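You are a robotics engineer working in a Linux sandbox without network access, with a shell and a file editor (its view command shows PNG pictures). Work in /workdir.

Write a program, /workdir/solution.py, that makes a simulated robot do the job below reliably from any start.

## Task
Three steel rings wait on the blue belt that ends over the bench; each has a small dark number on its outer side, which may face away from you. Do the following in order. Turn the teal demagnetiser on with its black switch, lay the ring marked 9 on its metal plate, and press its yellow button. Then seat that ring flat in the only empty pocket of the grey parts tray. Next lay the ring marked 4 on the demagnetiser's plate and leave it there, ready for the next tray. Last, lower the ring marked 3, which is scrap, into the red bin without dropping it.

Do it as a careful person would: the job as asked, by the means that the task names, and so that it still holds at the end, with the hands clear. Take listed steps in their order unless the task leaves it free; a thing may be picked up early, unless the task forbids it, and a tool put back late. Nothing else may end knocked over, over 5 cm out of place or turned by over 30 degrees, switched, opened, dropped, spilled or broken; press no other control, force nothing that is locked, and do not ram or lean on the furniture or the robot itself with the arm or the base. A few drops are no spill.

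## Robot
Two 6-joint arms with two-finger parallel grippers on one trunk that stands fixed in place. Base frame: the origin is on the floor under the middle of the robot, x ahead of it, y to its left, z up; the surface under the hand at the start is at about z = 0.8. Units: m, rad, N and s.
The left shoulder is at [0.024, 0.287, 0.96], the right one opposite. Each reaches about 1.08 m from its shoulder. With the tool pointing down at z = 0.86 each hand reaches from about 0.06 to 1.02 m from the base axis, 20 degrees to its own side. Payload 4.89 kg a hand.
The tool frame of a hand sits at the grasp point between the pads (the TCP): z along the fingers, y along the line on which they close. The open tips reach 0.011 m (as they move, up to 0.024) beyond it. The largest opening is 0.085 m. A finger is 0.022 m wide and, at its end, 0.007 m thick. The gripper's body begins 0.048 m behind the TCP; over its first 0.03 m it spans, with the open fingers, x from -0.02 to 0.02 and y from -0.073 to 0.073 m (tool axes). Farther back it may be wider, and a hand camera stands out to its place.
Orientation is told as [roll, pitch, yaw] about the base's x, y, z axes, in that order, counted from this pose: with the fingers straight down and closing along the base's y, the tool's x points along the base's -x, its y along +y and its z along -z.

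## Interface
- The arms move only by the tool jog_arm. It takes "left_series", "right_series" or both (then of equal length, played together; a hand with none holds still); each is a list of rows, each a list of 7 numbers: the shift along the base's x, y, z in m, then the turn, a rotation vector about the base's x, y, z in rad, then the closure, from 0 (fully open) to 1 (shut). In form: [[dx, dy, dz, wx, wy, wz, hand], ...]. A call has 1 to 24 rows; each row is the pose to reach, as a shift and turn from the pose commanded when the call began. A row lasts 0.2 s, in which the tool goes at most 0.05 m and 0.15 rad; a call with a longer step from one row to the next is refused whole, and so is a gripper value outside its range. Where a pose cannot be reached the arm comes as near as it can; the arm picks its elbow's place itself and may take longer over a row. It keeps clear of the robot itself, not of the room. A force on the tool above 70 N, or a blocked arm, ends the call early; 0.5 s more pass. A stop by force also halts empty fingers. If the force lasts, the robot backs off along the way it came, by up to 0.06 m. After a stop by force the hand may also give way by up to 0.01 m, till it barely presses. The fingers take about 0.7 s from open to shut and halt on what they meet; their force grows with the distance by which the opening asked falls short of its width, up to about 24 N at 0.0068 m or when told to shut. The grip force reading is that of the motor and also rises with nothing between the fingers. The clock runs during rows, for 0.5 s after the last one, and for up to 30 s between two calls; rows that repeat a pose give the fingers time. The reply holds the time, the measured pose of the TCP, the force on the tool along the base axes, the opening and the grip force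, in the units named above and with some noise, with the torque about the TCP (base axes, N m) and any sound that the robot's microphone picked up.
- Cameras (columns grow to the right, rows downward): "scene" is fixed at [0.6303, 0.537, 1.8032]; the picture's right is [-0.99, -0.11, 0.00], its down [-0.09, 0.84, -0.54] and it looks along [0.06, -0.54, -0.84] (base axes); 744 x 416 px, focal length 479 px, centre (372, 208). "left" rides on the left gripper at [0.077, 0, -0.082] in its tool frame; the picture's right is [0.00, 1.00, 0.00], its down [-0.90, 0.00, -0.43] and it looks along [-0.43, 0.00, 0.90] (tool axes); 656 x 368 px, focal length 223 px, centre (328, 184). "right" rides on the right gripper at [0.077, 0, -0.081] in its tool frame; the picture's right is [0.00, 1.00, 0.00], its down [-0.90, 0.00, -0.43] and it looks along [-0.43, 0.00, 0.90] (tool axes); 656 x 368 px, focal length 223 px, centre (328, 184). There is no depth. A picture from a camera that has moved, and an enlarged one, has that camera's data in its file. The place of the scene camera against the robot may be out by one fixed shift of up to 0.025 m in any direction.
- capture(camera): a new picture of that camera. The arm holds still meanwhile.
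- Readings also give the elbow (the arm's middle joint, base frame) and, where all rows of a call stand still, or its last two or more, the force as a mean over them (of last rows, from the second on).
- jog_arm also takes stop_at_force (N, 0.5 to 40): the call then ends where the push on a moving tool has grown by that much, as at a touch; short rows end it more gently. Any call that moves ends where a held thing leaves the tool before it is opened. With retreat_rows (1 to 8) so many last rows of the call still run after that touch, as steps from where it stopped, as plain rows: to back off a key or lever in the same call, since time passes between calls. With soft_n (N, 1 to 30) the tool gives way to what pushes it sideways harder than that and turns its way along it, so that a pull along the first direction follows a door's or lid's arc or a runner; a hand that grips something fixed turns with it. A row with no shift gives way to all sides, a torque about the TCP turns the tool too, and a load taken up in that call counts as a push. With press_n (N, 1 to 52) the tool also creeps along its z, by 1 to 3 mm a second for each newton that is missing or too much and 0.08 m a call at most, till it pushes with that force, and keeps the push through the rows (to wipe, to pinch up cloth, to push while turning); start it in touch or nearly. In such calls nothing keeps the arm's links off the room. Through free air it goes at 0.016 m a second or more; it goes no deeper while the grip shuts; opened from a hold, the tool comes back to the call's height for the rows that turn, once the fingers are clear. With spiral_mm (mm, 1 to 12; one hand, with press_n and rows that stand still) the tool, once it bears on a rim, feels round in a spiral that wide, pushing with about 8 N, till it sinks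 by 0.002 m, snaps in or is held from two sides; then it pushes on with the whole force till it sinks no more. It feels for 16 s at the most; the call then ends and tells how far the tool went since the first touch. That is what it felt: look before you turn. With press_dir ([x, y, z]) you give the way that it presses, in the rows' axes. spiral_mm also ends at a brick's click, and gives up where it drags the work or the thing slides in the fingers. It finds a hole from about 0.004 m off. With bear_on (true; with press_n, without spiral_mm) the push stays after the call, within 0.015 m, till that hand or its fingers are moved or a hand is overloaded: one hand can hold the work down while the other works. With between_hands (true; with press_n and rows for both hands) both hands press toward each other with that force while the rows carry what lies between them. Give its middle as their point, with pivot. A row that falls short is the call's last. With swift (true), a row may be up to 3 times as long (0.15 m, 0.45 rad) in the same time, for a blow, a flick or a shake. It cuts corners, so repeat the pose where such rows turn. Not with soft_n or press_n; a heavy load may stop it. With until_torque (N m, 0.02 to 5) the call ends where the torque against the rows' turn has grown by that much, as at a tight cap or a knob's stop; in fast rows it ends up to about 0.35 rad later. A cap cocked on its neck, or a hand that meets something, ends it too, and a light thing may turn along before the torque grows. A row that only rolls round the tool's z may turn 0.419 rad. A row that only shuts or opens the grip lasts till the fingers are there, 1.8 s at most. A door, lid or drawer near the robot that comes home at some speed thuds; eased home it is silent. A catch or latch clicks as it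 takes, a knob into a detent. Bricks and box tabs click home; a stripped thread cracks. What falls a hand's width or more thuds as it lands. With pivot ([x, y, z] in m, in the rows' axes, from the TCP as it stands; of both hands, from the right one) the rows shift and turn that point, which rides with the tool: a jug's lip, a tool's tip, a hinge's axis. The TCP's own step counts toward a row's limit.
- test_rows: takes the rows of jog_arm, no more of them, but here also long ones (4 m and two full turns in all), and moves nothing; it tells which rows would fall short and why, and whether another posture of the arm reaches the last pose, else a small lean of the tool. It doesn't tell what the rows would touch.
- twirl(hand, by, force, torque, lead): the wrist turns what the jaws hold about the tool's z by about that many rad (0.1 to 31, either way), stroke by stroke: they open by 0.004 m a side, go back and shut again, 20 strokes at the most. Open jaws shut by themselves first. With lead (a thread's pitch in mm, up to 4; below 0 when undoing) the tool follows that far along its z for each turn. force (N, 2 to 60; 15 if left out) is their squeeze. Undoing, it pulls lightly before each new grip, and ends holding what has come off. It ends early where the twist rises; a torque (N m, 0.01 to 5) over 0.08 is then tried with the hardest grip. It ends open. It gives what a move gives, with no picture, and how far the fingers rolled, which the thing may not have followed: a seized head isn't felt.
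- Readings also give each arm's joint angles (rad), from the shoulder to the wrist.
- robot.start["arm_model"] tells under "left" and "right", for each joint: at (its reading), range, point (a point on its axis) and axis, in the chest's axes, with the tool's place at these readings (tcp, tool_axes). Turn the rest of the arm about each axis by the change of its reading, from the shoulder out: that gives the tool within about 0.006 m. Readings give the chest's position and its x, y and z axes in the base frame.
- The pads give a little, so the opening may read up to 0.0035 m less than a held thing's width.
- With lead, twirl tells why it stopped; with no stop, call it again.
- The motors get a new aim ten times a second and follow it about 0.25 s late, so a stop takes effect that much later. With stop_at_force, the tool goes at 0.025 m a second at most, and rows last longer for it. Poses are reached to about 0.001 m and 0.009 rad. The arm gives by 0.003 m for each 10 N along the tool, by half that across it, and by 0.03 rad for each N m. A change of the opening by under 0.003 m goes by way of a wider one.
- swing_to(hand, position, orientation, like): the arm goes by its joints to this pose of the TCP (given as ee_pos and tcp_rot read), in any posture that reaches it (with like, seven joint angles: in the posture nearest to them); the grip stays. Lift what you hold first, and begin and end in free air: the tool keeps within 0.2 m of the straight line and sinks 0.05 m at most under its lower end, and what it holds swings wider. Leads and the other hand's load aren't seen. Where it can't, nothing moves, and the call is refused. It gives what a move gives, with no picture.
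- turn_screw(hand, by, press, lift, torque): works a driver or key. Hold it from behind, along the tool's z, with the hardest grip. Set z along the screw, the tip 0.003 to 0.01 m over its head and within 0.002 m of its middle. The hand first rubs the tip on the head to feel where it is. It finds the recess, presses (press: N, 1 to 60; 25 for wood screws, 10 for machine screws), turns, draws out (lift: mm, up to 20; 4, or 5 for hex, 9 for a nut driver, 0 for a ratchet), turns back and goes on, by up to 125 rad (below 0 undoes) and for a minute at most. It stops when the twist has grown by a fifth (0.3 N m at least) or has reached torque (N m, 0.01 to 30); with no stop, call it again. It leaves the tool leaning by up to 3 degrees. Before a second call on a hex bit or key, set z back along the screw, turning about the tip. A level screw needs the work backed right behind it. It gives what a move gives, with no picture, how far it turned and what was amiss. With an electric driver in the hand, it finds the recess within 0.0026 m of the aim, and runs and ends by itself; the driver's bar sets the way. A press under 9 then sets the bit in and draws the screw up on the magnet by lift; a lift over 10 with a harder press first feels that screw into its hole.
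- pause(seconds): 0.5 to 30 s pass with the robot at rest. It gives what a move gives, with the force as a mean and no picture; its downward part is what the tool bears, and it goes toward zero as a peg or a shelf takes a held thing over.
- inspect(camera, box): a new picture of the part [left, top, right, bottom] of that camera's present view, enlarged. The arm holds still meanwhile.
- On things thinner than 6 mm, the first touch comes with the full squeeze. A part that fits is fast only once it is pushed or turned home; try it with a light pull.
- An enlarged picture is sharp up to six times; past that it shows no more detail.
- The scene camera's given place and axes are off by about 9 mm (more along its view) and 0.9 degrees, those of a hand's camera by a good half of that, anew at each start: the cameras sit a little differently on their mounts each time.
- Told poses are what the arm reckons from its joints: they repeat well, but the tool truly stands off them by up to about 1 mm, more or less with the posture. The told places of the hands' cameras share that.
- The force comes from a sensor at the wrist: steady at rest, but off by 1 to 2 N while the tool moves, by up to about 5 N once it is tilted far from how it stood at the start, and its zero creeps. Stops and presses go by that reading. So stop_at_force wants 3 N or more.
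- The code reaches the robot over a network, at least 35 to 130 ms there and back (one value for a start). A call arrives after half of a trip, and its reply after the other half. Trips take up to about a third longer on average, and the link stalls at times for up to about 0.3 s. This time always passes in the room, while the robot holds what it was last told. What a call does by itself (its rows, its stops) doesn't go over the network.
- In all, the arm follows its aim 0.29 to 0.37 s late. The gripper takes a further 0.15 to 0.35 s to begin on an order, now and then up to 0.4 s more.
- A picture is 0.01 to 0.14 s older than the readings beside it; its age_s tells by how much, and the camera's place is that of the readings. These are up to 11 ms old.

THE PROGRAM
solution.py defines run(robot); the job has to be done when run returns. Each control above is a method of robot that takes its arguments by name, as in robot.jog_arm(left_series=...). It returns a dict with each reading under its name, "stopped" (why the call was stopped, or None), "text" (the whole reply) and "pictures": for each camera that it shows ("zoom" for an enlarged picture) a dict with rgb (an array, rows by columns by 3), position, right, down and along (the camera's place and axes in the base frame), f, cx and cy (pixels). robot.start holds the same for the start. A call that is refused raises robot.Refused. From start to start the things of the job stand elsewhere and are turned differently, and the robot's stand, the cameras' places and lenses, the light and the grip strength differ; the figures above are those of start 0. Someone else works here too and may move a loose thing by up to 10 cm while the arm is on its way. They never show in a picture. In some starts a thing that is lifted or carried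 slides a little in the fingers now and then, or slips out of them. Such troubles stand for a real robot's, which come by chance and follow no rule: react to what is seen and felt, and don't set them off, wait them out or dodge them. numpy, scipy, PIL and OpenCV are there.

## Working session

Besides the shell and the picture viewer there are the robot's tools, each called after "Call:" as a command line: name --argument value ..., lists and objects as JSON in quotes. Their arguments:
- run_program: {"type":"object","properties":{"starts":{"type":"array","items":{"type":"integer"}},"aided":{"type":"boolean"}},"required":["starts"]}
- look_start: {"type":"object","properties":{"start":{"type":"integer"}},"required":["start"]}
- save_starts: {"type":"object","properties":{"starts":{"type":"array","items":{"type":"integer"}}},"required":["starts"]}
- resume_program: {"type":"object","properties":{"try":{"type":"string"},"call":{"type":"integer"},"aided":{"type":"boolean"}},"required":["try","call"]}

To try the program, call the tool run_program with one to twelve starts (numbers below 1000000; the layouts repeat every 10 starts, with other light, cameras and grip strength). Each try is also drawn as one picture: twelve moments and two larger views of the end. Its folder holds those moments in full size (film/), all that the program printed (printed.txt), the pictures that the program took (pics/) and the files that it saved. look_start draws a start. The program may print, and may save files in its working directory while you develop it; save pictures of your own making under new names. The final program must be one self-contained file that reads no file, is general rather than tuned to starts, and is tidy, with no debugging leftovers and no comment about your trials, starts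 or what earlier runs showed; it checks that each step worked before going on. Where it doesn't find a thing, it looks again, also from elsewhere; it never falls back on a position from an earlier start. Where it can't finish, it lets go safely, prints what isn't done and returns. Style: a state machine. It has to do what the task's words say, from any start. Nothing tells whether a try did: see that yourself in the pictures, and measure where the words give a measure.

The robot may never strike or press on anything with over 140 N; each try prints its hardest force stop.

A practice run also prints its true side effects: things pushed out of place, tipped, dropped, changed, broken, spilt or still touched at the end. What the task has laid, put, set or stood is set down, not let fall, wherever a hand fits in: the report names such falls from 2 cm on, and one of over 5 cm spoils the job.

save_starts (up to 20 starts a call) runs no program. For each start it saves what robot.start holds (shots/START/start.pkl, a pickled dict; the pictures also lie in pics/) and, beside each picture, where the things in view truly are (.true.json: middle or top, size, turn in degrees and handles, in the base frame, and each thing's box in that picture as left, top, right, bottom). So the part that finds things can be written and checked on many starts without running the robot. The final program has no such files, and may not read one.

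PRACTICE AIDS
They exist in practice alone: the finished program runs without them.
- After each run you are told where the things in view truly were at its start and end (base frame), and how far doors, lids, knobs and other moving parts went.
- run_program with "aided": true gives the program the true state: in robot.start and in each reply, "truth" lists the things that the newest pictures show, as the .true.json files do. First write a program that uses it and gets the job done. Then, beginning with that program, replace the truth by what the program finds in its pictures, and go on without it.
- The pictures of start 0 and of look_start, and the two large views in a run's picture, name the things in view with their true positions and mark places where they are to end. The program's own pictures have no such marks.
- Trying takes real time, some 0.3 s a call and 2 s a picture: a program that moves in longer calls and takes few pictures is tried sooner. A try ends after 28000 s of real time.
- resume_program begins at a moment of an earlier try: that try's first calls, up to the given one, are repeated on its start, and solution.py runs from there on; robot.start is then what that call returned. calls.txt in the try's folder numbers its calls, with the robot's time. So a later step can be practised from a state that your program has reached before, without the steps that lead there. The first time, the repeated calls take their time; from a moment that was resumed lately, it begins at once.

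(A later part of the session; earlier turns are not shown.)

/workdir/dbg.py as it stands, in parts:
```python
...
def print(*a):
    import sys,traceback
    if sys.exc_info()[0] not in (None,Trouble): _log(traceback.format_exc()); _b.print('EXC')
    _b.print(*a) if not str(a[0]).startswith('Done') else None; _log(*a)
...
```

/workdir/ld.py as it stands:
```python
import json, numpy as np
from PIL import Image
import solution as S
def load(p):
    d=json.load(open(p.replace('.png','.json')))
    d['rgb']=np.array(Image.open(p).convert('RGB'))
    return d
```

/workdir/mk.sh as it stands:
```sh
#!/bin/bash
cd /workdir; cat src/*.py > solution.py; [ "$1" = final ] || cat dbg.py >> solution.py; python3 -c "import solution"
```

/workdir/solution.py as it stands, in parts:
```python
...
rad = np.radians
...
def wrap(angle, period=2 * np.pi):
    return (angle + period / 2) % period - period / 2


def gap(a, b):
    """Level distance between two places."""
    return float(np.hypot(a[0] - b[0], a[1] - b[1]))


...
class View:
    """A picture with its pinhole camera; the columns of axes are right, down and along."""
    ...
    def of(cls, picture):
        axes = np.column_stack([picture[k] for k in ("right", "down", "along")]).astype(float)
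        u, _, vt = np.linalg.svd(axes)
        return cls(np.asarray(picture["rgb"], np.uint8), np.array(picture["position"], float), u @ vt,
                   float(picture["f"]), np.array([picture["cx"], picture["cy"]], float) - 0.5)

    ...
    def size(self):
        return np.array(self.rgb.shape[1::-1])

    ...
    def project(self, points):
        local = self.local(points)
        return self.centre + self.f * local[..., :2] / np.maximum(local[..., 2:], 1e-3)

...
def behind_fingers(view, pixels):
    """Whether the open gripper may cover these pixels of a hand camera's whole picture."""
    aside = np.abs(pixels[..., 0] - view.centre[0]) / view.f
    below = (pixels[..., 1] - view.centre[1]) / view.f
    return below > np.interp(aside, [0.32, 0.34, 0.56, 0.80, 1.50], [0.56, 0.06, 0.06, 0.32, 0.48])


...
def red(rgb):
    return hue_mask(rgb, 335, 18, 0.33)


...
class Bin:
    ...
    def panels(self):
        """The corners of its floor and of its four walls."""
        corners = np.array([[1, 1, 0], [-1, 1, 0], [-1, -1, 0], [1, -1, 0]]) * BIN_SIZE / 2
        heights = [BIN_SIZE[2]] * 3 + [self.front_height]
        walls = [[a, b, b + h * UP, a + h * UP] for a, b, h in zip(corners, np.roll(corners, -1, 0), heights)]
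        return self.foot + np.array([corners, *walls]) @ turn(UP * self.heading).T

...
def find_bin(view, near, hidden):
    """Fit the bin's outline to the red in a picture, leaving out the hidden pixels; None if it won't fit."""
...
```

```bash
cd /workdir && cat > an36.py <<'E'
import glob,sys,numpy as np,collections,cv2,time
import solution as S
from ld import load
from multiprocessing import Pool
TR={0:(.323,-.296,-154),1:(.333,-.416,-158),2:(.314,-.358,170),3:(.331,-.288,165),4:(.336,-.42,-134),5:(.378,-.469,46),6:(.331,-.436,82),7:(.329,-.126,65),8:(.35,-.224,-52),9:(.438,-.181,-19)}
def work(d):
    t=TR[int(d[-1])]; out=[]; rng=np.random.default_rng(1)
    for f in sorted(glob.glob(d+'/pics/*_right.png'))[1:]:
        p=load(f); v=S.View.of(p)
        if S.gap(v.position,t)>0.13 or v.position[2]<1.15: continue
        c,r=np.meshgrid(np.arange(v.size[0]),np.arange(v.size[1])); hid=S.behind_fingers(v,np.stack([c,r],-1))
        for k in range(6):
            near=np.array([t[0],t[1],.87])+np.append(rng.normal(0,0.025,2),0)
            t0=time.time(); b=S.find_bin(v,near,hid)
            out.append((f,None if b is None else (b.foot[0]-t[0],b.foot[1]-t[1],np.degrees(S.wrap(b.heading-S.rad(t[2])))),time.time()-t0))
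    return out
if __name__=='__main__':
    ds=[d for d in sorted(glob.glob('runs/02[014]_start*')) if '542232' not in d and '134629' not in d]
    R=collections.defaultdict(list); ts=[]
    for out in Pool(2).map(work,ds,1):
        for f,e,t in out: R[f].append(e); ts.append(t)
    n=bad=lost=0
    for f,es in R.items():
        ok=np.array([e for e in es if e is not None]); n+=len(es); lost+=len(es)-len(ok)
        if len(ok)==0: print(f,'all lost'); continue
        med=np.median(ok,0); b=[(np.round(e,3).tolist()) for e in ok if np.hypot(*(e-med)[:2])>0.004 or abs(e[2]-med[2])>3]; bad+=len(b)
        if b or len(ok)<len(es): print(f[5:],med.round(3),'lost',len(es)-len(ok),b)
    print(n,'fits',bad,'off',lost,'lost; time',np.mean(ts).round(2))
E
time OMP_NUM_THREADS=1 python3 an36.py; sed -n 420,900p src/60_job.py
```

```text
024_start993518/pics/071_right.png [ 0.004  0.    -0.628] lost 0 [[-0.003, -0.005, -91.257], [0.01, 0.006, 89.42], [-0.004, -0.006, -90.7], [0.01, 0.005, 89.399], [0.01, 0.005, 89.39], [-0.005, -0.006, -90.645]]
480 fits 6 off 0 lost; time 0.21
            ring.number = digit if score > SURE_DIGIT and score > second + 0.12 else None
            if ring.number is not None:
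                read.setdefault(digit, []).append(ring)
        for doubles in (group for group in read.values() if len(group) > 1):
            for ring in doubles:
                ring.number, ring.likeness = None, dict.fromkeys(STROKES, 0.0)
                ring.searched[:] = False
        missing = set(STROKES) - {ring.number for ring in self.rings}
        if len(missing) == 1:
            self.ring(None).number = missing.pop()
        return not missing

    def fresh_sectors(self, view, ring):
        others = [other.seen for other in self.rings if other is not ring]
        return legible_sectors(view, ring.seen, others) & ~ring.searched

    def best_reading_pose(self):
        """The pose that shows the most unsearched wall for the least travel, or None."""
        hand, here, options = self.right, self.right.pose, []
        unread = [ring for ring in self.rings if ring.number is None]
        for ring, around, distance, askew in itertools.product(
                unread, rad(np.arange(0, 360, 30)), (0.13, 0.17, 0.22), rad([-80, -50, 0, 50, 80])):
            heading = around + askew
            place = ring.seen.top + distance * unit(around) - CAMERA_IN_TOOL[0] * unit(heading)
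            pose = hand.chain.unwound(make_pose((place[0], place[1], CARRY_Z), heading))
            if self.belt.local(pose)[1] > -0.13:
                view = hand.camera_at(pose)
                gain = sum(np.count_nonzero(self.fresh_sectors(view, other)) for other in unread)
                if gain >= 2:
                    options.append((-gain / (1 + stride(here, pose)), len(options), pose))
        return next((pose for _, _, pose in sorted(options) if hand.can_go(pose)), None)

    def read_from_here(self):
        hand = self.right
        for ring in self.rings:
            fresh = self.fresh_sectors(hand.camera_at(hand.pose), ring)
            if ring.number is not None or not fresh.any():
                continue
            found = self.sight(hand, ring.seen)
            if found is None:
                before = ring.seen
                self.search(ring)
                if gap(before.top, ring.seen.top) < 0.005:
                    ring.searched |= fresh
                return
            view, ring.seen = found
            ring.searched |= fresh
            scores = digit_likeness(view, ring.seen)
            if max(scores.values()) > max(ring.likeness.values()):
                ring.likeness = scores

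    def turn_unread_ring(self):
        """Set an unread ring down on a clear stretch of the belt with its hidden side turned out."""
        for ring in sorted(self.rings, key=lambda ring: gap(ring.seen.top, self.right.chain.base)):
            own = Seat("the belt", ring.seen.top - RING_H * UP, ALL_HEADINGS, ALL_LEANS, wrist_z=LEAST_WRIST_Z)
            for seat in [*self.belt_seats(ring), own] if ring.number is None else []:
                transfer = self.plan(ring, seat, wanted_turn=rad(130))
                if transfer is not None:
                    ring.searched[:] = False
                    return self.carry_out(ring, transfer)

    # ---- the demagnetiser's controls

    def read_switch(self):
        """Look straight down on the switch; gives the way that it points."""
        hand, case = self.left, self.demagnetiser
        for heading in case.off_bearing + np.pi + rad([0, -70, 70, -110, 110]):
            place = case.switch - CAMERA_IN_TOOL[0] * unit(heading)
            pose = make_pose((place[0], place[1], CARRY_Z), heading)
            if not hand.can_go(pose):
                continue
            hand.travel(pose)
            view = hand.zoom(case.switch + 0.02 * UP, 0.045)
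            foot = find_knob(view, case.switch, 0.04, 0.00025) if view is not None else None
            pointing = switch_bearing(view, foot) if foot is not None else None
            if pointing is not None:
                case.switch = foot
                return pointing
        raise Trouble("the switch's pointer was not made out")

    def is_on(self, pointing):
        return abs(wrap(pointing - self.demagnetiser.off_bearing - Demagnetiser.throw)) < rad(12)

    def turn_switch(self, pointing):
        hand, foot = self.left, self.demagnetiser.switch
        grip = hand.chain.unwound(make_pose(foot + (Demagnetiser.handle_height + 0.009) * UP, pointing + np.pi))
        hand.travel(raised(grip, grip[2] + 0.03))
        hand.set_opening(0.028)
        if hand.line(grip, 0.004, stop_at_force=5):
            raise Trouble("the fingers met something above the switch")
        hand.set_opening(0.0)
        if not 0.003 < hand.read("opening") < 0.014:
            raise Trouble("the switch's handle is not between the fingers")
        angle = wrap(self.demagnetiser.off_bearing + Demagnetiser.throw + rad(-3) - pointing)
        hand.line(hand.pose + [0, 0, 0, angle, 0], 0.02, until_torque=0.6)
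        hand.set_opening(0.028)
        hand.move(raised(hand.pose, grip[2] + 0.04), 0.02)
        hand.set_opening(MAX_OPENING)

    def read_display(self):
        """Look at the gauss display from over the button, always from the same pose."""
        hand, case = self.left, self.demagnetiser
        hand.travel(make_pose(np.append(case.button[:2], CARRY_Z), case.off_bearing + np.pi))
        view = hand.zoom(case.display, 0.04)
        if view is None:
            raise Trouble("the display is out of sight")
        return display_figures(view, case)

    def press_button(self):
        hand, case = self.left, self.demagnetiser
        view = hand.zoom(case.button + 0.02 * UP, 0.04)
        foot = find_button(view, case.button) if view is not None else None
        if foot is None:
            raise Trouble("the yellow button was not seen")
        touching = make_pose(foot + (Demagnetiser.button_height + 0.024) * UP, case.off_bearing + np.pi)
        hand.set_opening(0.0)
        hand.move(raised(touching, touching[2] + 0.006), 0.03)
        hand.line(raised(touching, touching[2] - 0.012), 0.001, stop_at_force=12)
        hand.move(raised(touching, touching[2] + 0.03), 0.02)
        hand.set_opening(MAX_OPENING)
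        self.robot.pause(seconds=4.0)

    # ---- planning a transfer

    def plate_seat(self):
        return Seat("the plate", self.demagnetiser.plate, ALL_HEADINGS, ALL_LEANS)

    def pocket_seat(self):
        """The fingers go into two corners of the pocket, with the camera over one of its neighbours."""
        diagonals = [heading for heading in self.tray.heading + rad([45, 135, 225, 315])
                     if any((ring.top - self.tray.pocket) @ unit(heading) > 0.03 for ring in self.tray.rings)]
        return Seat("the pocket", self.tray.pocket, diagonals, rad([0, 8, 15]),
                    depth=0.0005, entry=0.035, reach=0.008, recheck=self.recheck_pocket)

    def bin_seat(self):
        """The jaws lie along the bin; the lean lifts the camera over its rim."""
        across = self.bin.heading + rad([90, -90])
        return Seat("the bin", self.bin.foot + Bin.floor_height * UP, across, np.array([BIN_LEAN]),
                    depth=0.002, shift=BIN_SHIFT, entry=BIN_SIZE[2] + 0.01, reach=0.1, recheck=self.recheck_bin)

    def belt_seats(self, ring):
        """Clear places on the belt's near part, the clearest first."""
        def room(place):
            return min([0.17] + [gap(place, other.seen.top) for other in self.rings if other is not ring])

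        places = [self.belt.place(along) for along in (0.16, 0.2, 0.12, 0.24, 0.28, 0.09, 0.32)]
        return [Seat("the belt", place, ALL_HEADINGS, ALL_LEANS, wrist_z=LEAST_WRIST_Z)
                for place in sorted(places, key=room, reverse=True) if room(place) > 0.1]

    def clearance(self, pose, ring):
        """How near the open gripper comes at this pose to the things that are known."""
        blocks = self.belt.blocks() + self.demagnetiser.blocks()
        if self.bin is not None and not self.bin.holds(pose[:3]):
            blocks.append(self.bin.block())
        others = [other.seen for other in self.rings if other is not ring] + self.tray.rings
        blocks += [Block(other.top, 0.0, (0, 0), RING_R) for other in others]
        corners = pose[:3] + GRIPPER_CORNERS @ tool_axes(pose).T
        return min(block.distance(corners).min() for block in blocks)

    def stances(self, hand, ring, poses, least_wrist_z):
        """(cost, heading) of those of the poses in which the hand can hold the ring."""
        options = []
        for pose in map(hand.chain.unwound, poses):
            roll = abs(pose[3] - hand.chain.azimuth(pose) - np.pi)
            clearance = self.clearance(pose, ring)
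            if roll > rad(168) or clearance < -0.002:
                continue
            bend, _ = hand.chain.posture(raised(pose, max(CARRY_Z, pose[2] + HOVER)))
            wrist_z = hand.chain.posture(pose)[1] if bend > LEAST_BEND else 0.0
            if wrist_z > least_wrist_z:
                shortfalls = np.maximum([0.006 - clearance, EASY_BEND - bend, EASY_WRIST_Z - wrist_z], 0)
                options.append((shortfalls @ [1000, 10, 200], pose[3]))
        return options

    def picks(self, hand, ring, depth, lean):
        """The jaws close along a level diameter, and rather not along one that was tried in vain."""
        headings = [h for h in ALL_HEADINGS if abs(ring.seen.pitch(h + np.pi / 2)) < rad(6)]
        options = self.stances(hand, ring, [ring.grip(depth, h, lean) for h in headings], LEAST_WRIST_Z)
        return [(cost + 4 * np.sum(np.cos(h - np.array(ring.hindered)) ** 8), h) for cost, h in options]

    def drops(self, hand, ring, seat, lean):
        poses = [make_pose(seat.spot(h) + (RING_H - seat.depth) * UP, h, lean) for h in seat.headings]
        return self.stances(hand, ring, poses, seat.wrist_z)

    def plan(self, ring, seat, wanted_turn=None):
        """The hand, lean and headings that take a ring to a seat in one go, or None."""
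        best = None
        for lean, hand in itertools.product(seat.leans, (self.left, self.right)):
            farthest = max(gap(ring.seen.top, hand.chain.base), gap(seat.foot, hand.chain.base))
            if farthest > 0.91 + 0.25 * np.sin(lean + ring.seen.tilt):
                continue
            if best is not None and best[0] < 3 * lean:
                break
            drops = self.drops(hand, ring, seat, lean)
            picks = self.picks(hand, ring, seat.depth, lean) if drops else []
            for (pick_cost, pick), (drop_cost, drop) in itertools.product(picks, drops):
                turning = abs(drop - pick)
                cost = pick_cost + drop_cost + 3 * lean + 0.1 * abs(pick - hand.pose[3])
                cost += 0.3 * turning if wanted_turn is None else 2 * abs(turning - wanted_turn)
                if best is None or cost < best[0]:
                    best = cost, Transfer(hand, pick, lean, seat, drop)

    # ---- moving a ring

    def deliver(self, ring, seat_now):
        """Bring a ring to a seat; by way of the belt's near part if no one grip serves for both ends."""
        if ring.lost:
            self.search(ring)
        if seat_now().bears(ring.seen):
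            return
        transfer = self.plan(ring, seat_now())
        if transfer is None:
            first = next(filter(None, (self.plan(ring, seat) for seat in self.belt_seats(ring))), None)
            if first is not None:
                self.carry_out(ring, first)
            elif self.belt.carries(ring.seen) and gap(ring.seen.top, self.right.chain.base) > 1.0:
                self.draw_nearer(ring)
            transfer = self.plan(ring, seat_now())
        if transfer is None:
            ring.lost = True
            raise Trouble(f"no grip takes {ring} to {seat_now().name}")
        self.carry_out(ring, transfer)

    def draw_nearer(self, ring):
        """Hook a ring that the jaws cannot reach with the shut fingertips, and slide it along the belt."""
        hand, back = self.right, -unit(self.belt.heading)
        heading = hand.chain.azimuth(ring.seen.top) + rad(15)

        def fingertips(short, height, lean=HOOK_LEAN):
            pose = make_pose(ring.seen.top + short * back + height * UP, heading, lean)
            return make_pose(pose[:3] - tool_axes(pose) @ SHUT_TIP_IN_TOOL, heading, lean)

        def shortfall():
            for short in (0.012, 0.015, 0.018, 0.021):
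                if hand.can_go(fingertips(short, 0.025), STRETCHED_BEND):
                    return short
            ring.lost = True
            raise Trouble(f"{ring} is out of reach")

        self.use(hand)
        hand.travel(fingertips(shortfall(), 0.025), 0.048)
        self.confirm(hand, ring, 0.012)
        short = shortfall()
        hand.move(fingertips(short, 0.025), 0.02)
        hand.set_opening(0.0)
        hand.line(fingertips(short, -0.009), 0.002, stop_at_force=5)
        height = hand.pose[2] - fingertips(short, 0.0)[2]
        hand.line(fingertips(short + HOOK_PULL, height, HOOK_END_LEAN), 0.005, stop_at_force=20)
        ring.seen = Sighting(ring.seen.top + HOOK_PULL * back, ring.seen.axes)
        self.clear(hand)
        self.confirm(hand, ring, 0.03)

    def carry_out(self, ring, transfer):
        self.use(transfer.hand)
        self.pick_up(ring, transfer)
        self.set_down(transfer.hand, ring, transfer.seat, transfer.seat_heading)

    def grips_ring(self, hand):
        return hand.closure > 0 and abs(hand.read("opening") - 2 * RING_R + 0.001) < 0.004

    def confirm(self, hand, ring, within):
        """Look at a ring once more; if it has gone from its place, it has to be sought."""
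        found = self.sight(hand, ring.seen, within)
        if found is None:
            ring.lost = True
            raise Trouble(f"{ring} is not where it was")
        ring.seen = found[1]

    def pick_up(self, ring, transfer):
        hand = transfer.hand

        def grip(height=0.0):
            pose = ring.grip(transfer.seat.depth, transfer.pick_heading, transfer.lean)
            return raised(pose, pose[2] + height)

        hover = max(HOVER, CLEAR_Z - grip()[2])
        ring.hindered.append(transfer.pick_heading)
        hand.travel(grip(hover), 0.048)
        for height, within in ((0.027, 0.012), (0.0, 0.004)):
            self.confirm(hand, ring, within)
            hand.move(raised(grip(), hand.pose[2]), 0.02)
            if hand.line(grip(height), 0.004, stop_at_force=5):
                hand.line(grip(hover), 0.02)
                self.confirm(hand, ring, 0.003)
                raise Trouble(f"the hand met something beside {ring}")
        self.confirm(hand, ring, 0.003)
        hand.set_opening(0.0)
        self.holder = hand, ring
        if not self.grips_ring(hand):
            raise Trouble(f"{ring} is not between the fingers")
        hand.move(raised(hand.pose, max(CARRY_Z, hand.pose[2] + HOVER)), 0.015)

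    def holding_pose(self, hand, spot, heading):
        """The pose that puts the held ring's foot level on a spot, by how it now lies in the fingers."""
        expected = Sighting(hand.pose[:3] + 0.003 * UP, LEVEL)
        found = self.sight(hand, expected, 0.03) if self.grips_ring(hand) else None
        if found is None:
            raise Trouble("the ring no longer sits well in the fingers")
        held, axes = found[1], hand.axes
        top, normal = axes.T @ (held.top - hand.pose[:3]), axes.T @ held.axes[:, 2]
        pose = make_pose(spot, heading, np.arctan2(normal[0], -normal[2]))
        pose[:3] += RING_H * UP - tool_axes(pose) @ (top * [1, 0, 1])
        return pose

    def set_down(self, hand, ring, seat, heading):
        steady = False
        for _ in range(4):
            goal = self.holding_pose(hand, seat.spot(heading), heading)
            hand.travel(raised(goal, goal[2] + seat.entry + 0.035), 0.03)
            moved = seat.recheck(hand) if seat.recheck and not steady else None
            if moved is None:
                break
            steady, seat = gap(moved.foot, seat.foot) < 0.003, moved
            options = self.drops(hand, ring, seat, goal[4])
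            if not options:
                raise Trouble(f"{seat.name} now needs another grip")
            heading = min(options, key=lambda option: option[0] + abs(option[1] - heading))[1]
        else:
            raise Trouble(f"{seat.name} does not stay in its place")
        goal = self.holding_pose(hand, seat.spot(heading), heading)
        hand.move(raised(goal, goal[2] + seat.entry), 0.015)
        stopped = seat.entry > 0.02 and hand.line(raised(goal, goal[2] + 0.008), 0.005, stop_at_force=5)
        stopped = stopped or hand.line(raised(goal, goal[2] - 0.008), 0.0015, stop_at_force=5)
        height = hand.pose[2] - goal[2]
        if not stopped or height > 0.004 or not self.grips_ring(hand):
            hand.line(raised(goal, goal[2] + seat.entry + 0.02), 0.015)
            raise Trouble(f"{ring} did not come to rest on {seat.name} ({1000 * height:.0f} mm off)")
        hand.set_opening(MAX_OPENING)
        self.holder = None
        ring.seen = Sighting(seat.spot(heading) + RING_H * UP, LEVEL)
        ring.lost, ring.hindered = False, []
        hand.move(raised(hand.pose, goal[2] + 0.03), 0.01)
        hand.move(raised(hand.pose, goal[2] + max(HOVER, seat.entry)), 0.02)
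        self.confirm(hand, ring, 0.02)
        if not seat.bears(ring.seen):
            raise Trouble(f"{ring} does not lie flat on {seat.name}")

    def recheck_pocket(self, hand):
        """The tray is loose: gives its pocket anew if the rings in it are not where they were, else None."""
        level = self.tray.pocket + RING_H * UP
        for seen in find_rings(hand.look(), Plan.around(level, 0.2, 0.0007)):
            in_place = any(gap(seen.top, known.top) < 0.003 for known in self.tray.rings)
            if in_place and abs(seen.top[2] - level[2]) < 0.012:
                return None
        self.locate_tray(hand)
        return self.pocket_seat()

    def recheck_bin(self, hand):
        """The bin is loose: gives its seat anew if it is not where it was, else None."""
        view = hand.look()
        found = find_bin(view, self.bin.foot, self.hidden_pixels(hand, view))
        if found is not None and gap(found.foot, self.bin.foot) < 0.005 and abs(
                wrap(found.heading - self.bin.heading, np.pi)) < rad(3):
            return None
        self.locate_bin(hand)
        return self.bin_seat()

    def rests_on(self, ring, seat, hand):
        """Look whether a ring still lies on its seat."""
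        view = hand.camera_at(hand.pose)
        outline = ring.seen.wall(SECTORS, 0.0)
        if not past_fingers(view, outline).all() or view.local(ring.seen.top)[2] > 0.3:
            next(self.lookouts(hand, ring.seen.top), None)
        found = self.sight(hand, ring.seen)
        ring.lost = found is None
        ring.seen = found[1] if found else ring.seen
        return not ring.lost and seat.bears(ring.seen)


def run(robot):
    Job(robot).run()
real	0m54.159s
user	1m41.935s
sys	0m1.680s
```

```bash
cd /workdir && python3 - <<'E'
import solution as S,numpy as np,cv2
from ld import load
ims=[]
for f,t in (('runs/024_start993518/pics/071_right.png',(.35,-.224,.87)),('runs/021_start453343/pics/048_right.png',(.331,-.288,.87))):
    v=S.View.of(load(f)); c,r=np.meshgrid(np.arange(v.size[0]),np.arange(v.size[1])); hid=S.behind_fingers(v,np.stack([c,r],-1))
    b=S.find_bin(v,np.array(t),hid); im=v.rgb.copy(); m=S.red(v.rgb)>0
    im2=v.rgb.copy(); im2[m]=(255,0,255); im2[hid]//=3
    for p in v.project(b.panels()): cv2.polylines(im,[p.astype(np.int32)],True,(0,255,0))
    print(b,np.degrees(b.heading)); ims.append(np.hstack([im,im2]))
cv2.imwrite('v/bin2.png',np.vstack(ims)[...,::-1])
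E
```

```text
Bin(foot=array([ 0.34717057, -0.22875951,  0.8       ]), heading=np.float64(3.780239103103278)) 216.59174615813748
Bin(foot=array([ 0.32490707, -0.29274632,  0.8       ]), heading=np.float64(1.3219132486210285)) 75.74005002841282
```

View /workdir/v/bin2.png

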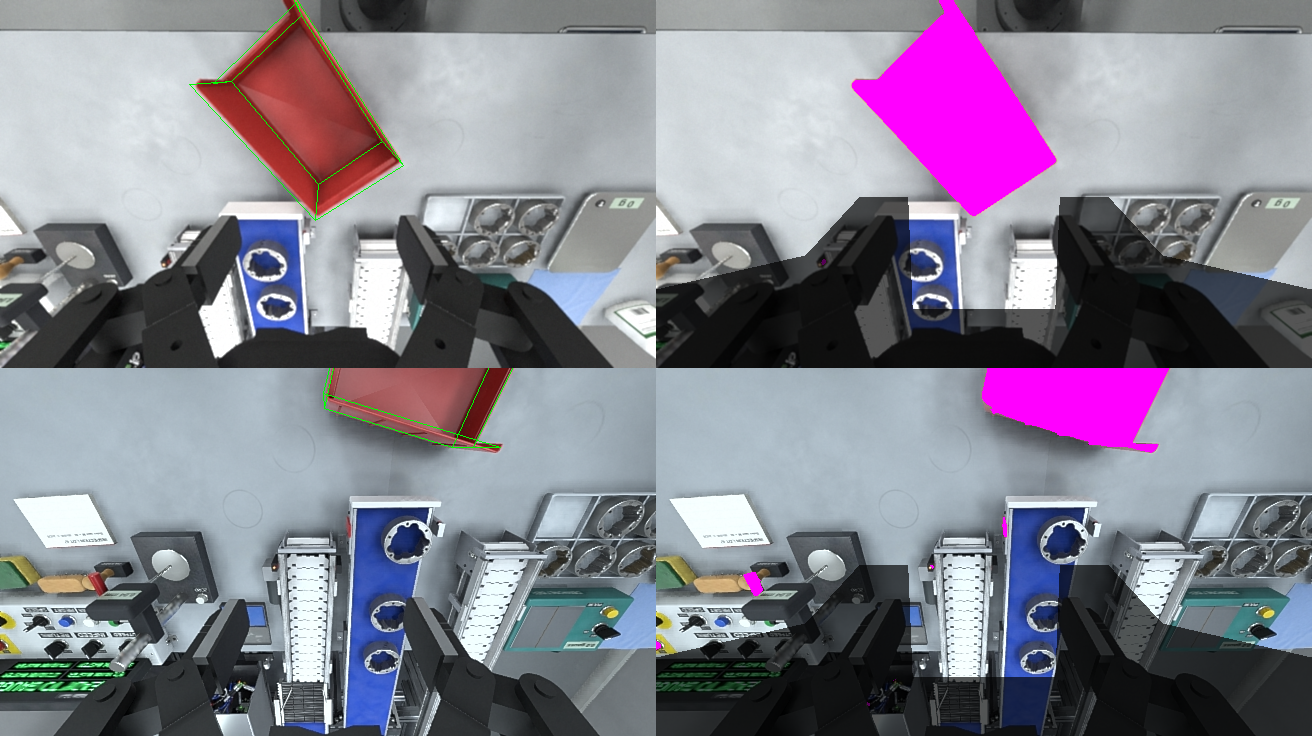

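```bash
cd /workdir && ./mk.sh final && cp solution.py solution_025.py && rm -rf src_025 && cp -r src src_025 && diff solution_024.py solution.py
```

```text
1237,1239c1237,1241
<         """The tray, known by its five rings; at first it is sought just ahead of the left hand's start."""
<         places = [np.add(self.robot.start["left_ee_pos"], (0.07, 0.0, 0.0))]
<         if self.tray is not None:
---
>         """The tray, known by its five rings; at first it is sought on the near side of the demagnetiser."""
>         if self.tray is None:
>             places = [self.rough_place(teal, CASE_Z, 0.008) - 0.22 * unit(0)]
>             self.use(hand)
>         else:
```

Call:
run_program --starts '[134629,157310,268421,379532,481643,592754,613865,724976,835087,946198,957209,168314]'

```text
start 134629: the program ran to its end; ended at 305 s after 192 calls; force stops 0; side effects: none; picture: runs/029_start134629/film.png
truly, at the start (base frame, m): demagnetiser switch middle [0.872, 0.28, 0.862], turned to 0.0 degrees (shut 0.0, open 60.0); steel ring middle [0.882, -0.241, 0.893], turned 104.0 degrees; demagnetiser plate top [0.87, 0.15, 0.85], turned -90.0 degrees; demagnetiser pulse button middle [0.818, 0.268, 0.856], slid to -0.0 (shut 0.0, open 0.004); third tray pocket top [0.609, 0.107, 0.805], turned -90.0 degrees; steel ring middle [0.745, -0.26, 0.893], turned -65.0 degrees; steel ring middle [0.657, -0.26, 0.893], turned -20.0 degrees; reject bin top [0.438, -0.181, 0.804], turned -19.0 degrees; reject bin middle [0.438, -0.181, 0.862], turned -19.0 degrees; bench scale tare button middle [0.574, 0.415, 0.819], slid to -0.0 (shut 0.0, open 0.002)
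truly, at the end (base frame, m): demagnetiser switch middle [0.872, 0.28, 0.862], turned to 60.0 degrees (shut 0.0, open 60.0); steel ring middle [0.608, 0.107, 0.818], turned 104.0 degrees; demagnetiser plate top [0.87, 0.15, 0.85], turned -90.0 degrees; demagnetiser pulse button middle [0.818, 0.268, 0.856], slid to -0.0 (shut 0.0, open 0.004); third tray pocket top [0.609, 0.107, 0.805], turned -90.0 degrees; steel ring middle [0.869, 0.15, 0.863], turned -65.0 degrees; steel ring middle [0.421, -0.175, 0.817], turned -20.0 degrees; reject bin top [0.438, -0.181, 0.804], turned -19.0 degrees; bench scale tare button middle [0.574, 0.415, 0.819], slid to -0.0 (shut 0.0, open 0.002); steel ring middle [0.609, 0.293, 0.818], turned -90.0 degrees; bench scale middle [0.66, 0.47, 0.809], turned -90.0 degrees; reject bin middle [0.438, -0.181, 0.862], turned -19.0 degrees; steel ring middle [0.702, 0.293, 0.818], turned -39.0 degrees; steel ring middle [0.609, 0.2, 0.818], turned -90.0 degrees; height gauge lever middle [0.698, -0.743, 0.938], turned to -0.0 degrees (shut 0.0, open 60.0); parts tray middle [0.655, 0.2, 0.809], turned -90.0 degrees
truly, parts that move: demagnetiser switch turns from 0 (shut) to 60 (open) degrees: 0 at the start, 0 to 60 on the way, 60 at the end; demagnetiser pulse button slides from 0 (shut) to 4 (open) mm: -0 at the start, -0 to 3.4 on the way, -0 at the end; bench scale tare button slides from 0 (shut) to 2 (open) mm: -0 at the start, -0 to -0 on the way, -0 at the end; height gauge lever turns from 0 (shut) to 60 (open) degrees: -0 at the start, -0 to -0 on the way, -0 at the end; ramp roller turns from 0 (shut) to 360 (open) degrees: 0 at the start, 0 to 0 on the way, 0 at the end; ramp roller turns from 0 (shut) to 360 (open) degrees: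 0 at the start, 0 to 0 on the way, 0 at the end; ramp roller turns from 0 (shut) to 360 (open) degrees: 0 at the start, 0 to 0 on the way, 0 at the end; ramp roller turns from 0 (shut) to 360 (open) degrees: 0 at the start, 0 to 0 on the way, 0 at the end
Done: switch the demagnetiser on.
Done: lay ring 9 on the plate.
Done: press the yellow button.
Done: seat ring 9 in the tray.
Done: lay ring 4 on the plate.
Done: lower ring 3 into the bin.
The job is done.

start 157310: the program ran to its end; ended at 348 s after 205 calls; force stops 0; side effects: none; picture: runs/029_start157310/film.png
truly, at the start (base frame, m): demagnetiser switch middle [0.822, 0.33, 0.862], turned to 0.0 degrees (shut 0.0, open 60.0); steel ring middle [1.081, -0.205, 0.893], turned 82.0 degrees; demagnetiser plate top [0.82, 0.2, 0.85], turned -90.0 degrees; demagnetiser pulse button middle [0.768, 0.318, 0.856], slid to -0.0 (shut 0.0, open 0.004); third tray pocket top [0.559, 0.157, 0.805], turned -90.0 degrees; steel ring middle [0.745, -0.216, 0.893], turned 111.0 degrees; steel ring middle [0.581, -0.218, 0.893], turned 106.0 degrees; reject bin top [0.323, -0.296, 0.804], turned -154.0 degrees; reject bin middle [0.323, -0.296, 0.862], turned -154.0 degrees; steel ring middle [0.559, 0.25, 0.818], turned -90.0 degrees
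truly, at the end (base frame, m): demagnetiser switch middle [0.822, 0.33, 0.862], turned to 60.0 degrees (shut 0.0, open 60.0); steel ring middle [0.559, 0.158, 0.818], turned 137.0 degrees; demagnetiser plate top [0.82, 0.2, 0.85], turned -90.0 degrees; demagnetiser pulse button middle [0.768, 0.318, 0.856], slid to -0.0 (shut 0.0, open 0.004); third tray pocket top [0.559, 0.157, 0.805], turned -90.0 degrees; steel ring middle [0.82, 0.199, 0.863], turned 111.0 degrees; steel ring middle [0.306, -0.304, 0.817], turned 107.0 degrees; reject bin top [0.323, -0.296, 0.804], turned -154.0 degrees; bench scale tare button middle [0.524, 0.465, 0.819], slid to -0.0 (shut 0.0, open 0.002); steel ring middle [0.559, 0.343, 0.818], turned -90.0 degrees; bench scale middle [0.61, 0.52, 0.809], turned -90.0 degrees; steel ring middle [0.652, 0.343, 0.818], turned -39.0 degrees; height gauge lever middle [0.648, -0.693, 0.938], turned to -0.0 degrees (shut 0.0, open 60.0); reject bin middle [0.323, -0.296, 0.862], turned -154.0 degrees; steel ring middle [0.559, 0.25, 0.818], turned -90.0 degrees; parts tray middle [0.605, 0.25, 0.809], turned -90.0 degrees
truly, parts that move: demagnetiser switch turns from 0 (shut) to 60 (open) degrees: 0 at the start, 0 to 60 on the way, 60 at the end; demagnetiser pulse button slides from 0 (shut) to 4 (open) mm: -0 at the start, -0 to 3.3 on the way, -0 at the end; height gauge lever turns from 0 (shut) to 60 (open) degrees: -0 at the start, -0 to -0 on the way, -0 at the end; gauge platen slides from 0 (shut) to 55 (open) mm: -0 at the start, -0 to -0 on the way, -0 at the end; height gauge zero button slides from 0 (shut) to 4 (open) mm: -0 at the start, -0 to -0 on the way, -0 at the end; bench scale tare button slides from 0 (shut) to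 2 (open) mm: -0 at the start, -0 to -0 on the way, -0 at the end; ramp roller turns from 0 (shut) to 360 (open) degrees: 0 at the start, 0 to 0 on the way, 0 at the end; ramp roller turns from 0 (shut) to 360 (open) degrees: 0 at the start, 0 to 0 on the way, 0 at the end
Done: switch the demagnetiser on.
lay_first_ring: ring 9 is not where it was
Done: lay ring 9 on the plate.
Done: press the yellow button.
Done: seat ring 9 in the tray.
Done: lay ring 4 on the plate.
Done: lower ring 3 into the bin.
The job is done.

start 268421: the program ran to its end; ended at 304 s after 198 calls; force stops 0; side effects: none; picture: runs/029_start268421/film.png
truly, at the start (base frame, m): demagnetiser switch middle [0.822, 0.23, 0.862], turned to 0.0 degrees (shut 0.0, open 60.0); steel ring middle [0.872, -0.29, 0.893], turned -146.0 degrees; demagnetiser plate top [0.82, 0.1, 0.85], turned -90.0 degrees; demagnetiser pulse button middle [0.768, 0.218, 0.856], slid to -0.0 (shut 0.0, open 0.004); third tray pocket top [0.559, 0.057, 0.805], turned -90.0 degrees; steel ring middle [0.752, -0.339, 0.893], turned 88.0 degrees; steel ring middle [0.649, -0.325, 0.893], turned -169.0 degrees; reject bin top [0.333, -0.416, 0.804], turned -158.0 degrees; reject bin middle [0.333, -0.416, 0.862], turned -158.0 degrees; steel ring middle [0.559, 0.15, 0.818], turned -90.0 degrees; steel ring middle [0.559, 0.243, 0.818], turned -90.0 degrees; parts tray middle [0.605, 0.15, 0.809], turned -90.0 degrees
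truly, at the end (base frame, m): demagnetiser switch middle [0.822, 0.23, 0.862], turned to 60.0 degrees (shut 0.0, open 60.0); steel ring middle [0.558, 0.058, 0.818], turned -147.0 degrees; demagnetiser plate top [0.82, 0.1, 0.85], turned -90.0 degrees; demagnetiser pulse button middle [0.768, 0.218, 0.856], slid to -0.0 (shut 0.0, open 0.004); third tray pocket top [0.559, 0.057, 0.805], turned -90.0 degrees; steel ring middle [0.817, 0.101, 0.863], turned 88.0 degrees; steel ring middle [0.316, -0.423, 0.817], turned -166.0 degrees; reject bin top [0.333, -0.416, 0.804], turned -158.0 degrees; bench scale tare button middle [0.524, 0.365, 0.819], slid to -0.0 (shut 0.0, open 0.002); reject bin middle [0.333, -0.416, 0.862], turned -158.0 degrees; bench scale middle [0.61, 0.42, 0.809], turned -90.0 degrees; steel ring middle [0.559, 0.243, 0.818], turned -90.0 degrees; steel ring middle [0.652, 0.243, 0.818], turned -39.0 degrees; steel ring middle [0.559, 0.15, 0.818], turned -90.0 degrees
truly, parts that move: demagnetiser switch turns from 0 (shut) to 60 (open) degrees: 0 at the start, 0 to 60 on the way, 60 at the end; demagnetiser pulse button slides from 0 (shut) to 4 (open) mm: -0 at the start, -0 to 3.4 on the way, -0 at the end; bench scale tare button slides from 0 (shut) to 2 (open) mm: -0 at the start, -0 to -0 on the way, -0 at the end; ramp roller turns from 0 (shut) to 360 (open) degrees: 0 at the start, 0 to 0 on the way, 0 at the end; ramp roller turns from 0 (shut) to 360 (open) degrees: 0 at the start, 0 to 0 on the way, 0 at the end; ramp roller turns from 0 (shut) to 360 (open) degrees: 0 at the start, 0 to 0 on the way, 0 at the end; ramp roller turns from 0 (shut) to 360 (open) degrees: 0 at the start, 0 to 0 on the way, 0 at the end; ramp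 roller turns from 0 (shut) to 360 (open) degrees: 0 at the start, 0 to 0 on the way, 0 at the end
Done: switch the demagnetiser on.
Done: lay ring 9 on the plate.
Done: press the yellow button.
Done: seat ring 9 in the tray.
Done: lay ring 4 on the plate.
scrap_third_ring: ring 3 is not where it was
Done: lower ring 3 into the bin.
The job is done.

start 379532: the program ran to its end; ended at 307 s after 191 calls; force stops 0; side effects: none; picture: runs/029_start379532/film.png
truly, at the start (base frame, m): demagnetiser switch middle [0.772, 0.28, 0.862], turned to 0.0 degrees (shut 0.0, open 60.0); steel ring middle [1.107, -0.283, 0.893], turned 177.0 degrees; demagnetiser plate top [0.77, 0.15, 0.85], turned -90.0 degrees; demagnetiser pulse button middle [0.718, 0.268, 0.856], slid to -0.0 (shut 0.0, open 0.004); third tray pocket top [0.509, 0.107, 0.805], turned -90.0 degrees; steel ring middle [0.679, -0.269, 0.893], turned -86.0 degrees; steel ring middle [0.504, -0.257, 0.893], turned -167.0 degrees; steel ring middle [0.509, 0.2, 0.818], turned -90.0 degrees; steel ring middle [0.509, 0.293, 0.818], turned -90.0 degrees; steel ring middle [0.602, 0.2, 0.818], turned -22.0 degrees; steel ring middle [0.602, 0.293, 0.818], turned -39.0 degrees; parts tray middle [0.555, 0.2, 0.809], turned -90.0 degrees; steel ring middle [0.602, 0.107, 0.818], turned -90.0 degrees; reject bin middle [0.314, -0.358, 0.862], turned 170.0 degrees; bench scale tare button middle [0.474, 0.415, 0.819], slid to -0.0 (shut 0.0, open 0.002)
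truly, at the end (base frame, m): demagnetiser switch middle [0.772, 0.28, 0.862], turned to 60.0 degrees (shut 0.0, open 60.0); steel ring middle [0.51, 0.107, 0.818], turned -112.0 degrees; demagnetiser plate top [0.77, 0.15, 0.85], turned -90.0 degrees; demagnetiser pulse button middle [0.718, 0.268, 0.856], slid to -0.0 (shut 0.0, open 0.004); third tray pocket top [0.509, 0.107, 0.805], turned -90.0 degrees; steel ring middle [0.771, 0.148, 0.863], turned -87.0 degrees; steel ring middle [0.297, -0.353, 0.817], turned -167.0 degrees; reject bin top [0.314, -0.358, 0.804], turned 170.0 degrees; bench scale middle [0.56, 0.47, 0.809], turned -90.0 degrees; steel ring middle [0.509, 0.293, 0.818], turned -90.0 degrees; reject bin middle [0.314, -0.358, 0.862], turned 170.0 degrees; steel ring middle [0.602, 0.293, 0.818], turned -39.0 degrees; height gauge lever middle [0.598, -0.743, 0.938], turned to -0.0 degrees (shut 0.0, open 60.0); steel ring middle [0.509, 0.2, 0.818], turned -90.0 degrees; steel ring middle [0.602, 0.2, 0.818], turned -22.0 degrees; parts tray middle [0.555, 0.2, 0.809], turned -90.0 degrees
truly, parts that move: demagnetiser switch turns from 0 (shut) to 60 (open) degrees: 0 at the start, 0 to 60 on the way, 60 at the end; demagnetiser pulse button slides from 0 (shut) to 4 (open) mm: -0 at the start, -0 to 3.4 on the way, -0 at the end; bench scale tare button slides from 0 (shut) to 2 (open) mm: -0 at the start, -0 to -0 on the way, -0 at the end; height gauge lever turns from 0 (shut) to 60 (open) degrees: -0 at the start, -0 to -0 on the way, -0 at the end; spray bottle trigger turns from 0 (shut) to 20 (open) degrees: -0 at the start, -0 to -0 on the way, -0 at the end; ramp roller turns from 0 (shut) to 360 (open) degrees: 0 at the start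, 0 to 0 on the way, 0 at the end; ramp roller turns from 0 (shut) to 360 (open) degrees: 0 at the start, 0 to 0 on the way, 0 at the end; ramp roller turns from 0 (shut) to 360 (open) degrees: 0 at the start, 0 to 0 on the way, 0 at the end
Done: switch the demagnetiser on.
Done: lay ring 9 on the plate.
Done: press the yellow button.
Done: seat ring 9 in the tray.
Done: lay ring 4 on the plate.
Done: lower ring 3 into the bin.
The job is done.

start 481643: the program ran to its end; ended at 298 s after 182 calls; force stops 0; side effects: none; picture: runs/029_start481643/film.png
truly, at the start (base frame, m): demagnetiser switch middle [0.822, 0.23, 0.862], turned to 0.0 degrees (shut 0.0, open 60.0); steel ring middle [0.862, -0.298, 0.893], turned -127.0 degrees; demagnetiser plate top [0.82, 0.1, 0.85], turned -90.0 degrees; demagnetiser pulse button middle [0.768, 0.218, 0.856], slid to -0.0 (shut 0.0, open 0.004); third tray pocket top [0.559, 0.057, 0.805], turned -90.0 degrees; steel ring middle [0.73, -0.294, 0.893], turned 31.0 degrees; steel ring middle [0.57, -0.285, 0.893], turned 101.0 degrees; steel ring middle [0.559, 0.15, 0.818], turned -90.0 degrees; steel ring middle [0.559, 0.243, 0.818], turned -90.0 degrees; steel ring middle [0.652, 0.15, 0.818], turned -22.0 degrees; parts tray middle [0.605, 0.15, 0.809], turned -90.0 degrees; steel ring middle [0.652, 0.243, 0.818], turned -39.0 degrees; steel ring middle [0.652, 0.057, 0.818], turned -90.0 degrees; bench scale tare button middle [0.524, 0.365, 0.819], slid to -0.0 (shut 0.0, open 0.002); reject bin middle [0.331, -0.288, 0.862], turned 165.0 degrees
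truly, at the end (base frame, m): demagnetiser switch middle [0.822, 0.23, 0.862], turned to 60.0 degrees (shut 0.0, open 60.0); steel ring middle [0.559, 0.057, 0.818], turned -126.0 degrees; demagnetiser plate top [0.82, 0.1, 0.85], turned -90.0 degrees; demagnetiser pulse button middle [0.768, 0.218, 0.856], slid to -0.0 (shut 0.0, open 0.004); third tray pocket top [0.559, 0.057, 0.805], turned -90.0 degrees; steel ring middle [0.821, 0.1, 0.863], turned 30.0 degrees; steel ring middle [0.314, -0.283, 0.817], turned 101.0 degrees; reject bin top [0.331, -0.288, 0.804], turned 165.0 degrees; bench scale middle [0.61, 0.42, 0.809], turned -90.0 degrees; reject bin middle [0.331, -0.288, 0.862], turned 165.0 degrees; steel ring middle [0.559, 0.243, 0.818], turned -90.0 degrees; steel ring middle [0.652, 0.243, 0.818], turned -39.0 degrees; steel ring middle [0.559, 0.15, 0.818], turned -90.0 degrees; spray bottle trigger middle [0.883, 0.595, 1.025], turned to -0.0 degrees (shut 0.0, open 20.0)
truly, parts that move: demagnetiser switch turns from 0 (shut) to 60 (open) degrees: 0 at the start, 0 to 60 on the way, 60 at the end; demagnetiser pulse button slides from 0 (shut) to 4 (open) mm: -0 at the start, -0 to 3.7 on the way, -0 at the end; bench scale tare button slides from 0 (shut) to 2 (open) mm: -0 at the start, -0 to -0 on the way, -0 at the end; spray bottle trigger turns from 0 (shut) to 20 (open) degrees: -0 at the start, -0 to -0 on the way, -0 at the end; ramp roller turns from 0 (shut) to 360 (open) degrees: 0 at the start, 0 to 0 on the way, 0 at the end; ramp roller turns from 0 (shut) to 360 (open) degrees: 0 at the start, 0 to 0 on the way, 0 at the end; ramp roller turns from 0 (shut) to 360 (open) degrees: 0 at the start, 0 to 0 on the way, 0 at the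 end; ramp roller turns from 0 (shut) to 360 (open) degrees: 0 at the start, 0 to 0 on the way, 0 at the end
Done: switch the demagnetiser on.
Done: lay ring 9 on the plate.
Done: press the yellow button.
Done: seat ring 9 in the tray.
Done: lay ring 4 on the plate.
Done: lower ring 3 into the bin.
The job is done.

start 592754: the program ran to its end; ended at 296 s after 190 calls; force stops 0; side effects: none; picture: runs/029_start592754/film.png
truly, at the start (base frame, m): demagnetiser switch middle [0.822, 0.23, 0.862], turned to 0.0 degrees (shut 0.0, open 60.0); steel ring middle [1.05, -0.312, 0.893], turned 53.0 degrees; demagnetiser plate top [0.82, 0.1, 0.85], turned -90.0 degrees; demagnetiser pulse button middle [0.768, 0.218, 0.856], slid to -0.0 (shut 0.0, open 0.004); third tray pocket top [0.559, 0.057, 0.805], turned -90.0 degrees; steel ring middle [0.78, -0.314, 0.893], turned -98.0 degrees; steel ring middle [0.561, -0.291, 0.893], turned -56.0 degrees; reject bin top [0.336, -0.42, 0.804], turned -134.0 degrees; steel ring middle [0.559, 0.15, 0.818], turned -90.0 degrees; steel ring middle [0.559, 0.243, 0.818], turned -90.0 degrees; parts tray middle [0.605, 0.15, 0.809], turned -90.0 degrees; steel ring middle [0.652, 0.15, 0.818], turned -22.0 degrees
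truly, at the end (base frame, m): demagnetiser switch middle [0.822, 0.23, 0.862], turned to 60.0 degrees (shut 0.0, open 60.0); steel ring middle [0.559, 0.058, 0.818], turned 73.0 degrees; demagnetiser plate top [0.82, 0.1, 0.85], turned -90.0 degrees; demagnetiser pulse button middle [0.768, 0.218, 0.856], slid to -0.0 (shut 0.0, open 0.004); third tray pocket top [0.559, 0.057, 0.805], turned -90.0 degrees; steel ring middle [0.821, 0.1, 0.863], turned -98.0 degrees; steel ring middle [0.324, -0.435, 0.817], turned 21.0 degrees; reject bin top [0.336, -0.42, 0.804], turned -134.0 degrees; bench scale tare button middle [0.524, 0.365, 0.819], slid to -0.0 (shut 0.0, open 0.002); reject bin middle [0.336, -0.42, 0.862], turned -134.0 degrees; bench scale middle [0.61, 0.42, 0.809], turned -90.0 degrees; steel ring middle [0.559, 0.243, 0.818], turned -90.0 degrees; steel ring middle [0.652, 0.243, 0.818], turned -39.0 degrees; steel ring middle [0.559, 0.15, 0.818], turned -90.0 degrees
truly, parts that move: demagnetiser switch turns from 0 (shut) to 60 (open) degrees: 0 at the start, 0 to 60 on the way, 60 at the end; demagnetiser pulse button slides from 0 (shut) to 4 (open) mm: -0 at the start, -0 to 3.4 on the way, -0 at the end; bench scale tare button slides from 0 (shut) to 2 (open) mm: -0 at the start, -0 to -0 on the way, -0 at the end; ramp roller turns from 0 (shut) to 360 (open) degrees: 0 at the start, 0 to 0 on the way, 0 at the end; ramp roller turns from 0 (shut) to 360 (open) degrees: 0 at the start, 0 to 0 on the way, 0 at the end; ramp roller turns from 0 (shut) to 360 (open) degrees: 0 at the start, 0 to 0 on the way, 0 at the end; ramp roller turns from 0 (shut) to 360 (open) degrees: 0 at the start, 0 to 0 on the way, 0 at the end; ramp roller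 turns from 0 (shut) to 360 (open) degrees: 0 at the start, 0 to 0 on the way, 0 at the end
Done: switch the demagnetiser on.
Done: lay ring 9 on the plate.
Done: press the yellow button.
Done: seat ring 9 in the tray.
Done: lay ring 4 on the plate.
Done: lower ring 3 into the bin.
The job is done.

start 613865: the program ran to its end; ended at 326 s after 201 calls; force stops 0; side effects: none; picture: runs/029_start613865/film.png
truly, at the start (base frame, m): demagnetiser switch middle [0.872, 0.23, 0.862], turned to 0.0 degrees (shut 0.0, open 60.0); steel ring middle [0.973, -0.292, 0.893], turned 124.0 degrees; demagnetiser plate top [0.87, 0.1, 0.85], turned -90.0 degrees; demagnetiser pulse button middle [0.818, 0.218, 0.856], slid to -0.0 (shut 0.0, open 0.004); third tray pocket top [0.609, 0.057, 0.805], turned -90.0 degrees; steel ring middle [0.81, -0.289, 0.893], turned 99.0 degrees; steel ring middle [0.617, -0.308, 0.893], turned 31.0 degrees; reject bin top [0.378, -0.469, 0.804], turned 46.0 degrees; steel ring middle [0.609, 0.15, 0.818], turned -90.0 degrees; steel ring middle [0.609, 0.243, 0.818], turned -90.0 degrees; parts tray middle [0.655, 0.15, 0.809], turned -90.0 degrees; reject bin middle [0.378, -0.469, 0.862], turned 46.0 degrees; bench scale tare button middle [0.574, 0.365, 0.819], slid to -0.0 (shut 0.0, open 0.002); steel ring middle [0.702, 0.15, 0.818], turned -22.0 degrees; steel ring middle [0.702, 0.243, 0.818], turned -39.0 degrees; steel ring middle [0.702, 0.057, 0.818], turned -90.0 degrees
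truly, at the end (base frame, m): demagnetiser switch middle [0.872, 0.23, 0.862], turned to 60.0 degrees (shut 0.0, open 60.0); steel ring middle [0.609, 0.056, 0.818], turned 125.0 degrees; demagnetiser plate top [0.87, 0.1, 0.85], turned -90.0 degrees; demagnetiser pulse button middle [0.818, 0.218, 0.856], slid to -0.0 (shut 0.0, open 0.004); third tray pocket top [0.609, 0.057, 0.805], turned -90.0 degrees; steel ring middle [0.87, 0.101, 0.863], turned 99.0 degrees; steel ring middle [0.365, -0.484, 0.817], turned 38.0 degrees; reject bin top [0.378, -0.469, 0.804], turned 46.0 degrees; reject bin middle [0.378, -0.469, 0.862], turned 46.0 degrees; bench scale tare button middle [0.574, 0.365, 0.819], slid to -0.0 (shut 0.0, open 0.002); bench scale middle [0.66, 0.42, 0.809], turned -90.0 degrees; steel ring middle [0.609, 0.243, 0.818], turned -90.0 degrees; steel ring middle [0.702, 0.243, 0.818], turned -39.0 degrees; steel ring middle [0.609, 0.15, 0.818], turned -90.0 degrees
truly, parts that move: demagnetiser switch turns from 0 (shut) to 60 (open) degrees: 0 at the start, 0 to 60 on the way, 60 at the end; demagnetiser pulse button slides from 0 (shut) to 4 (open) mm: -0 at the start, -0 to 3.4 on the way, -0 at the end; bench scale tare button slides from 0 (shut) to 2 (open) mm: -0 at the start, -0 to -0 on the way, -0 at the end; ramp roller turns from 0 (shut) to 360 (open) degrees: 0 at the start, 0 to 0 on the way, 0 at the end; ramp roller turns from 0 (shut) to 360 (open) degrees: 0 at the start, 0 to 0 on the way, 0 at the end; ramp roller turns from 0 (shut) to 360 (open) degrees: 0 at the start, 0 to 0 on the way, 0 at the end; ramp roller turns from 0 (shut) to 360 (open) degrees: 0 at the start, 0 to 0 on the way, 0 at the end; ramp roller turns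 from 0 (shut) to 360 (open) degrees: 0 at the start, 0 to 0 on the way, 0 at the end
Done: switch the demagnetiser on.
Done: lay ring 9 on the plate.
Done: press the yellow button.
Done: seat ring 9 in the tray.
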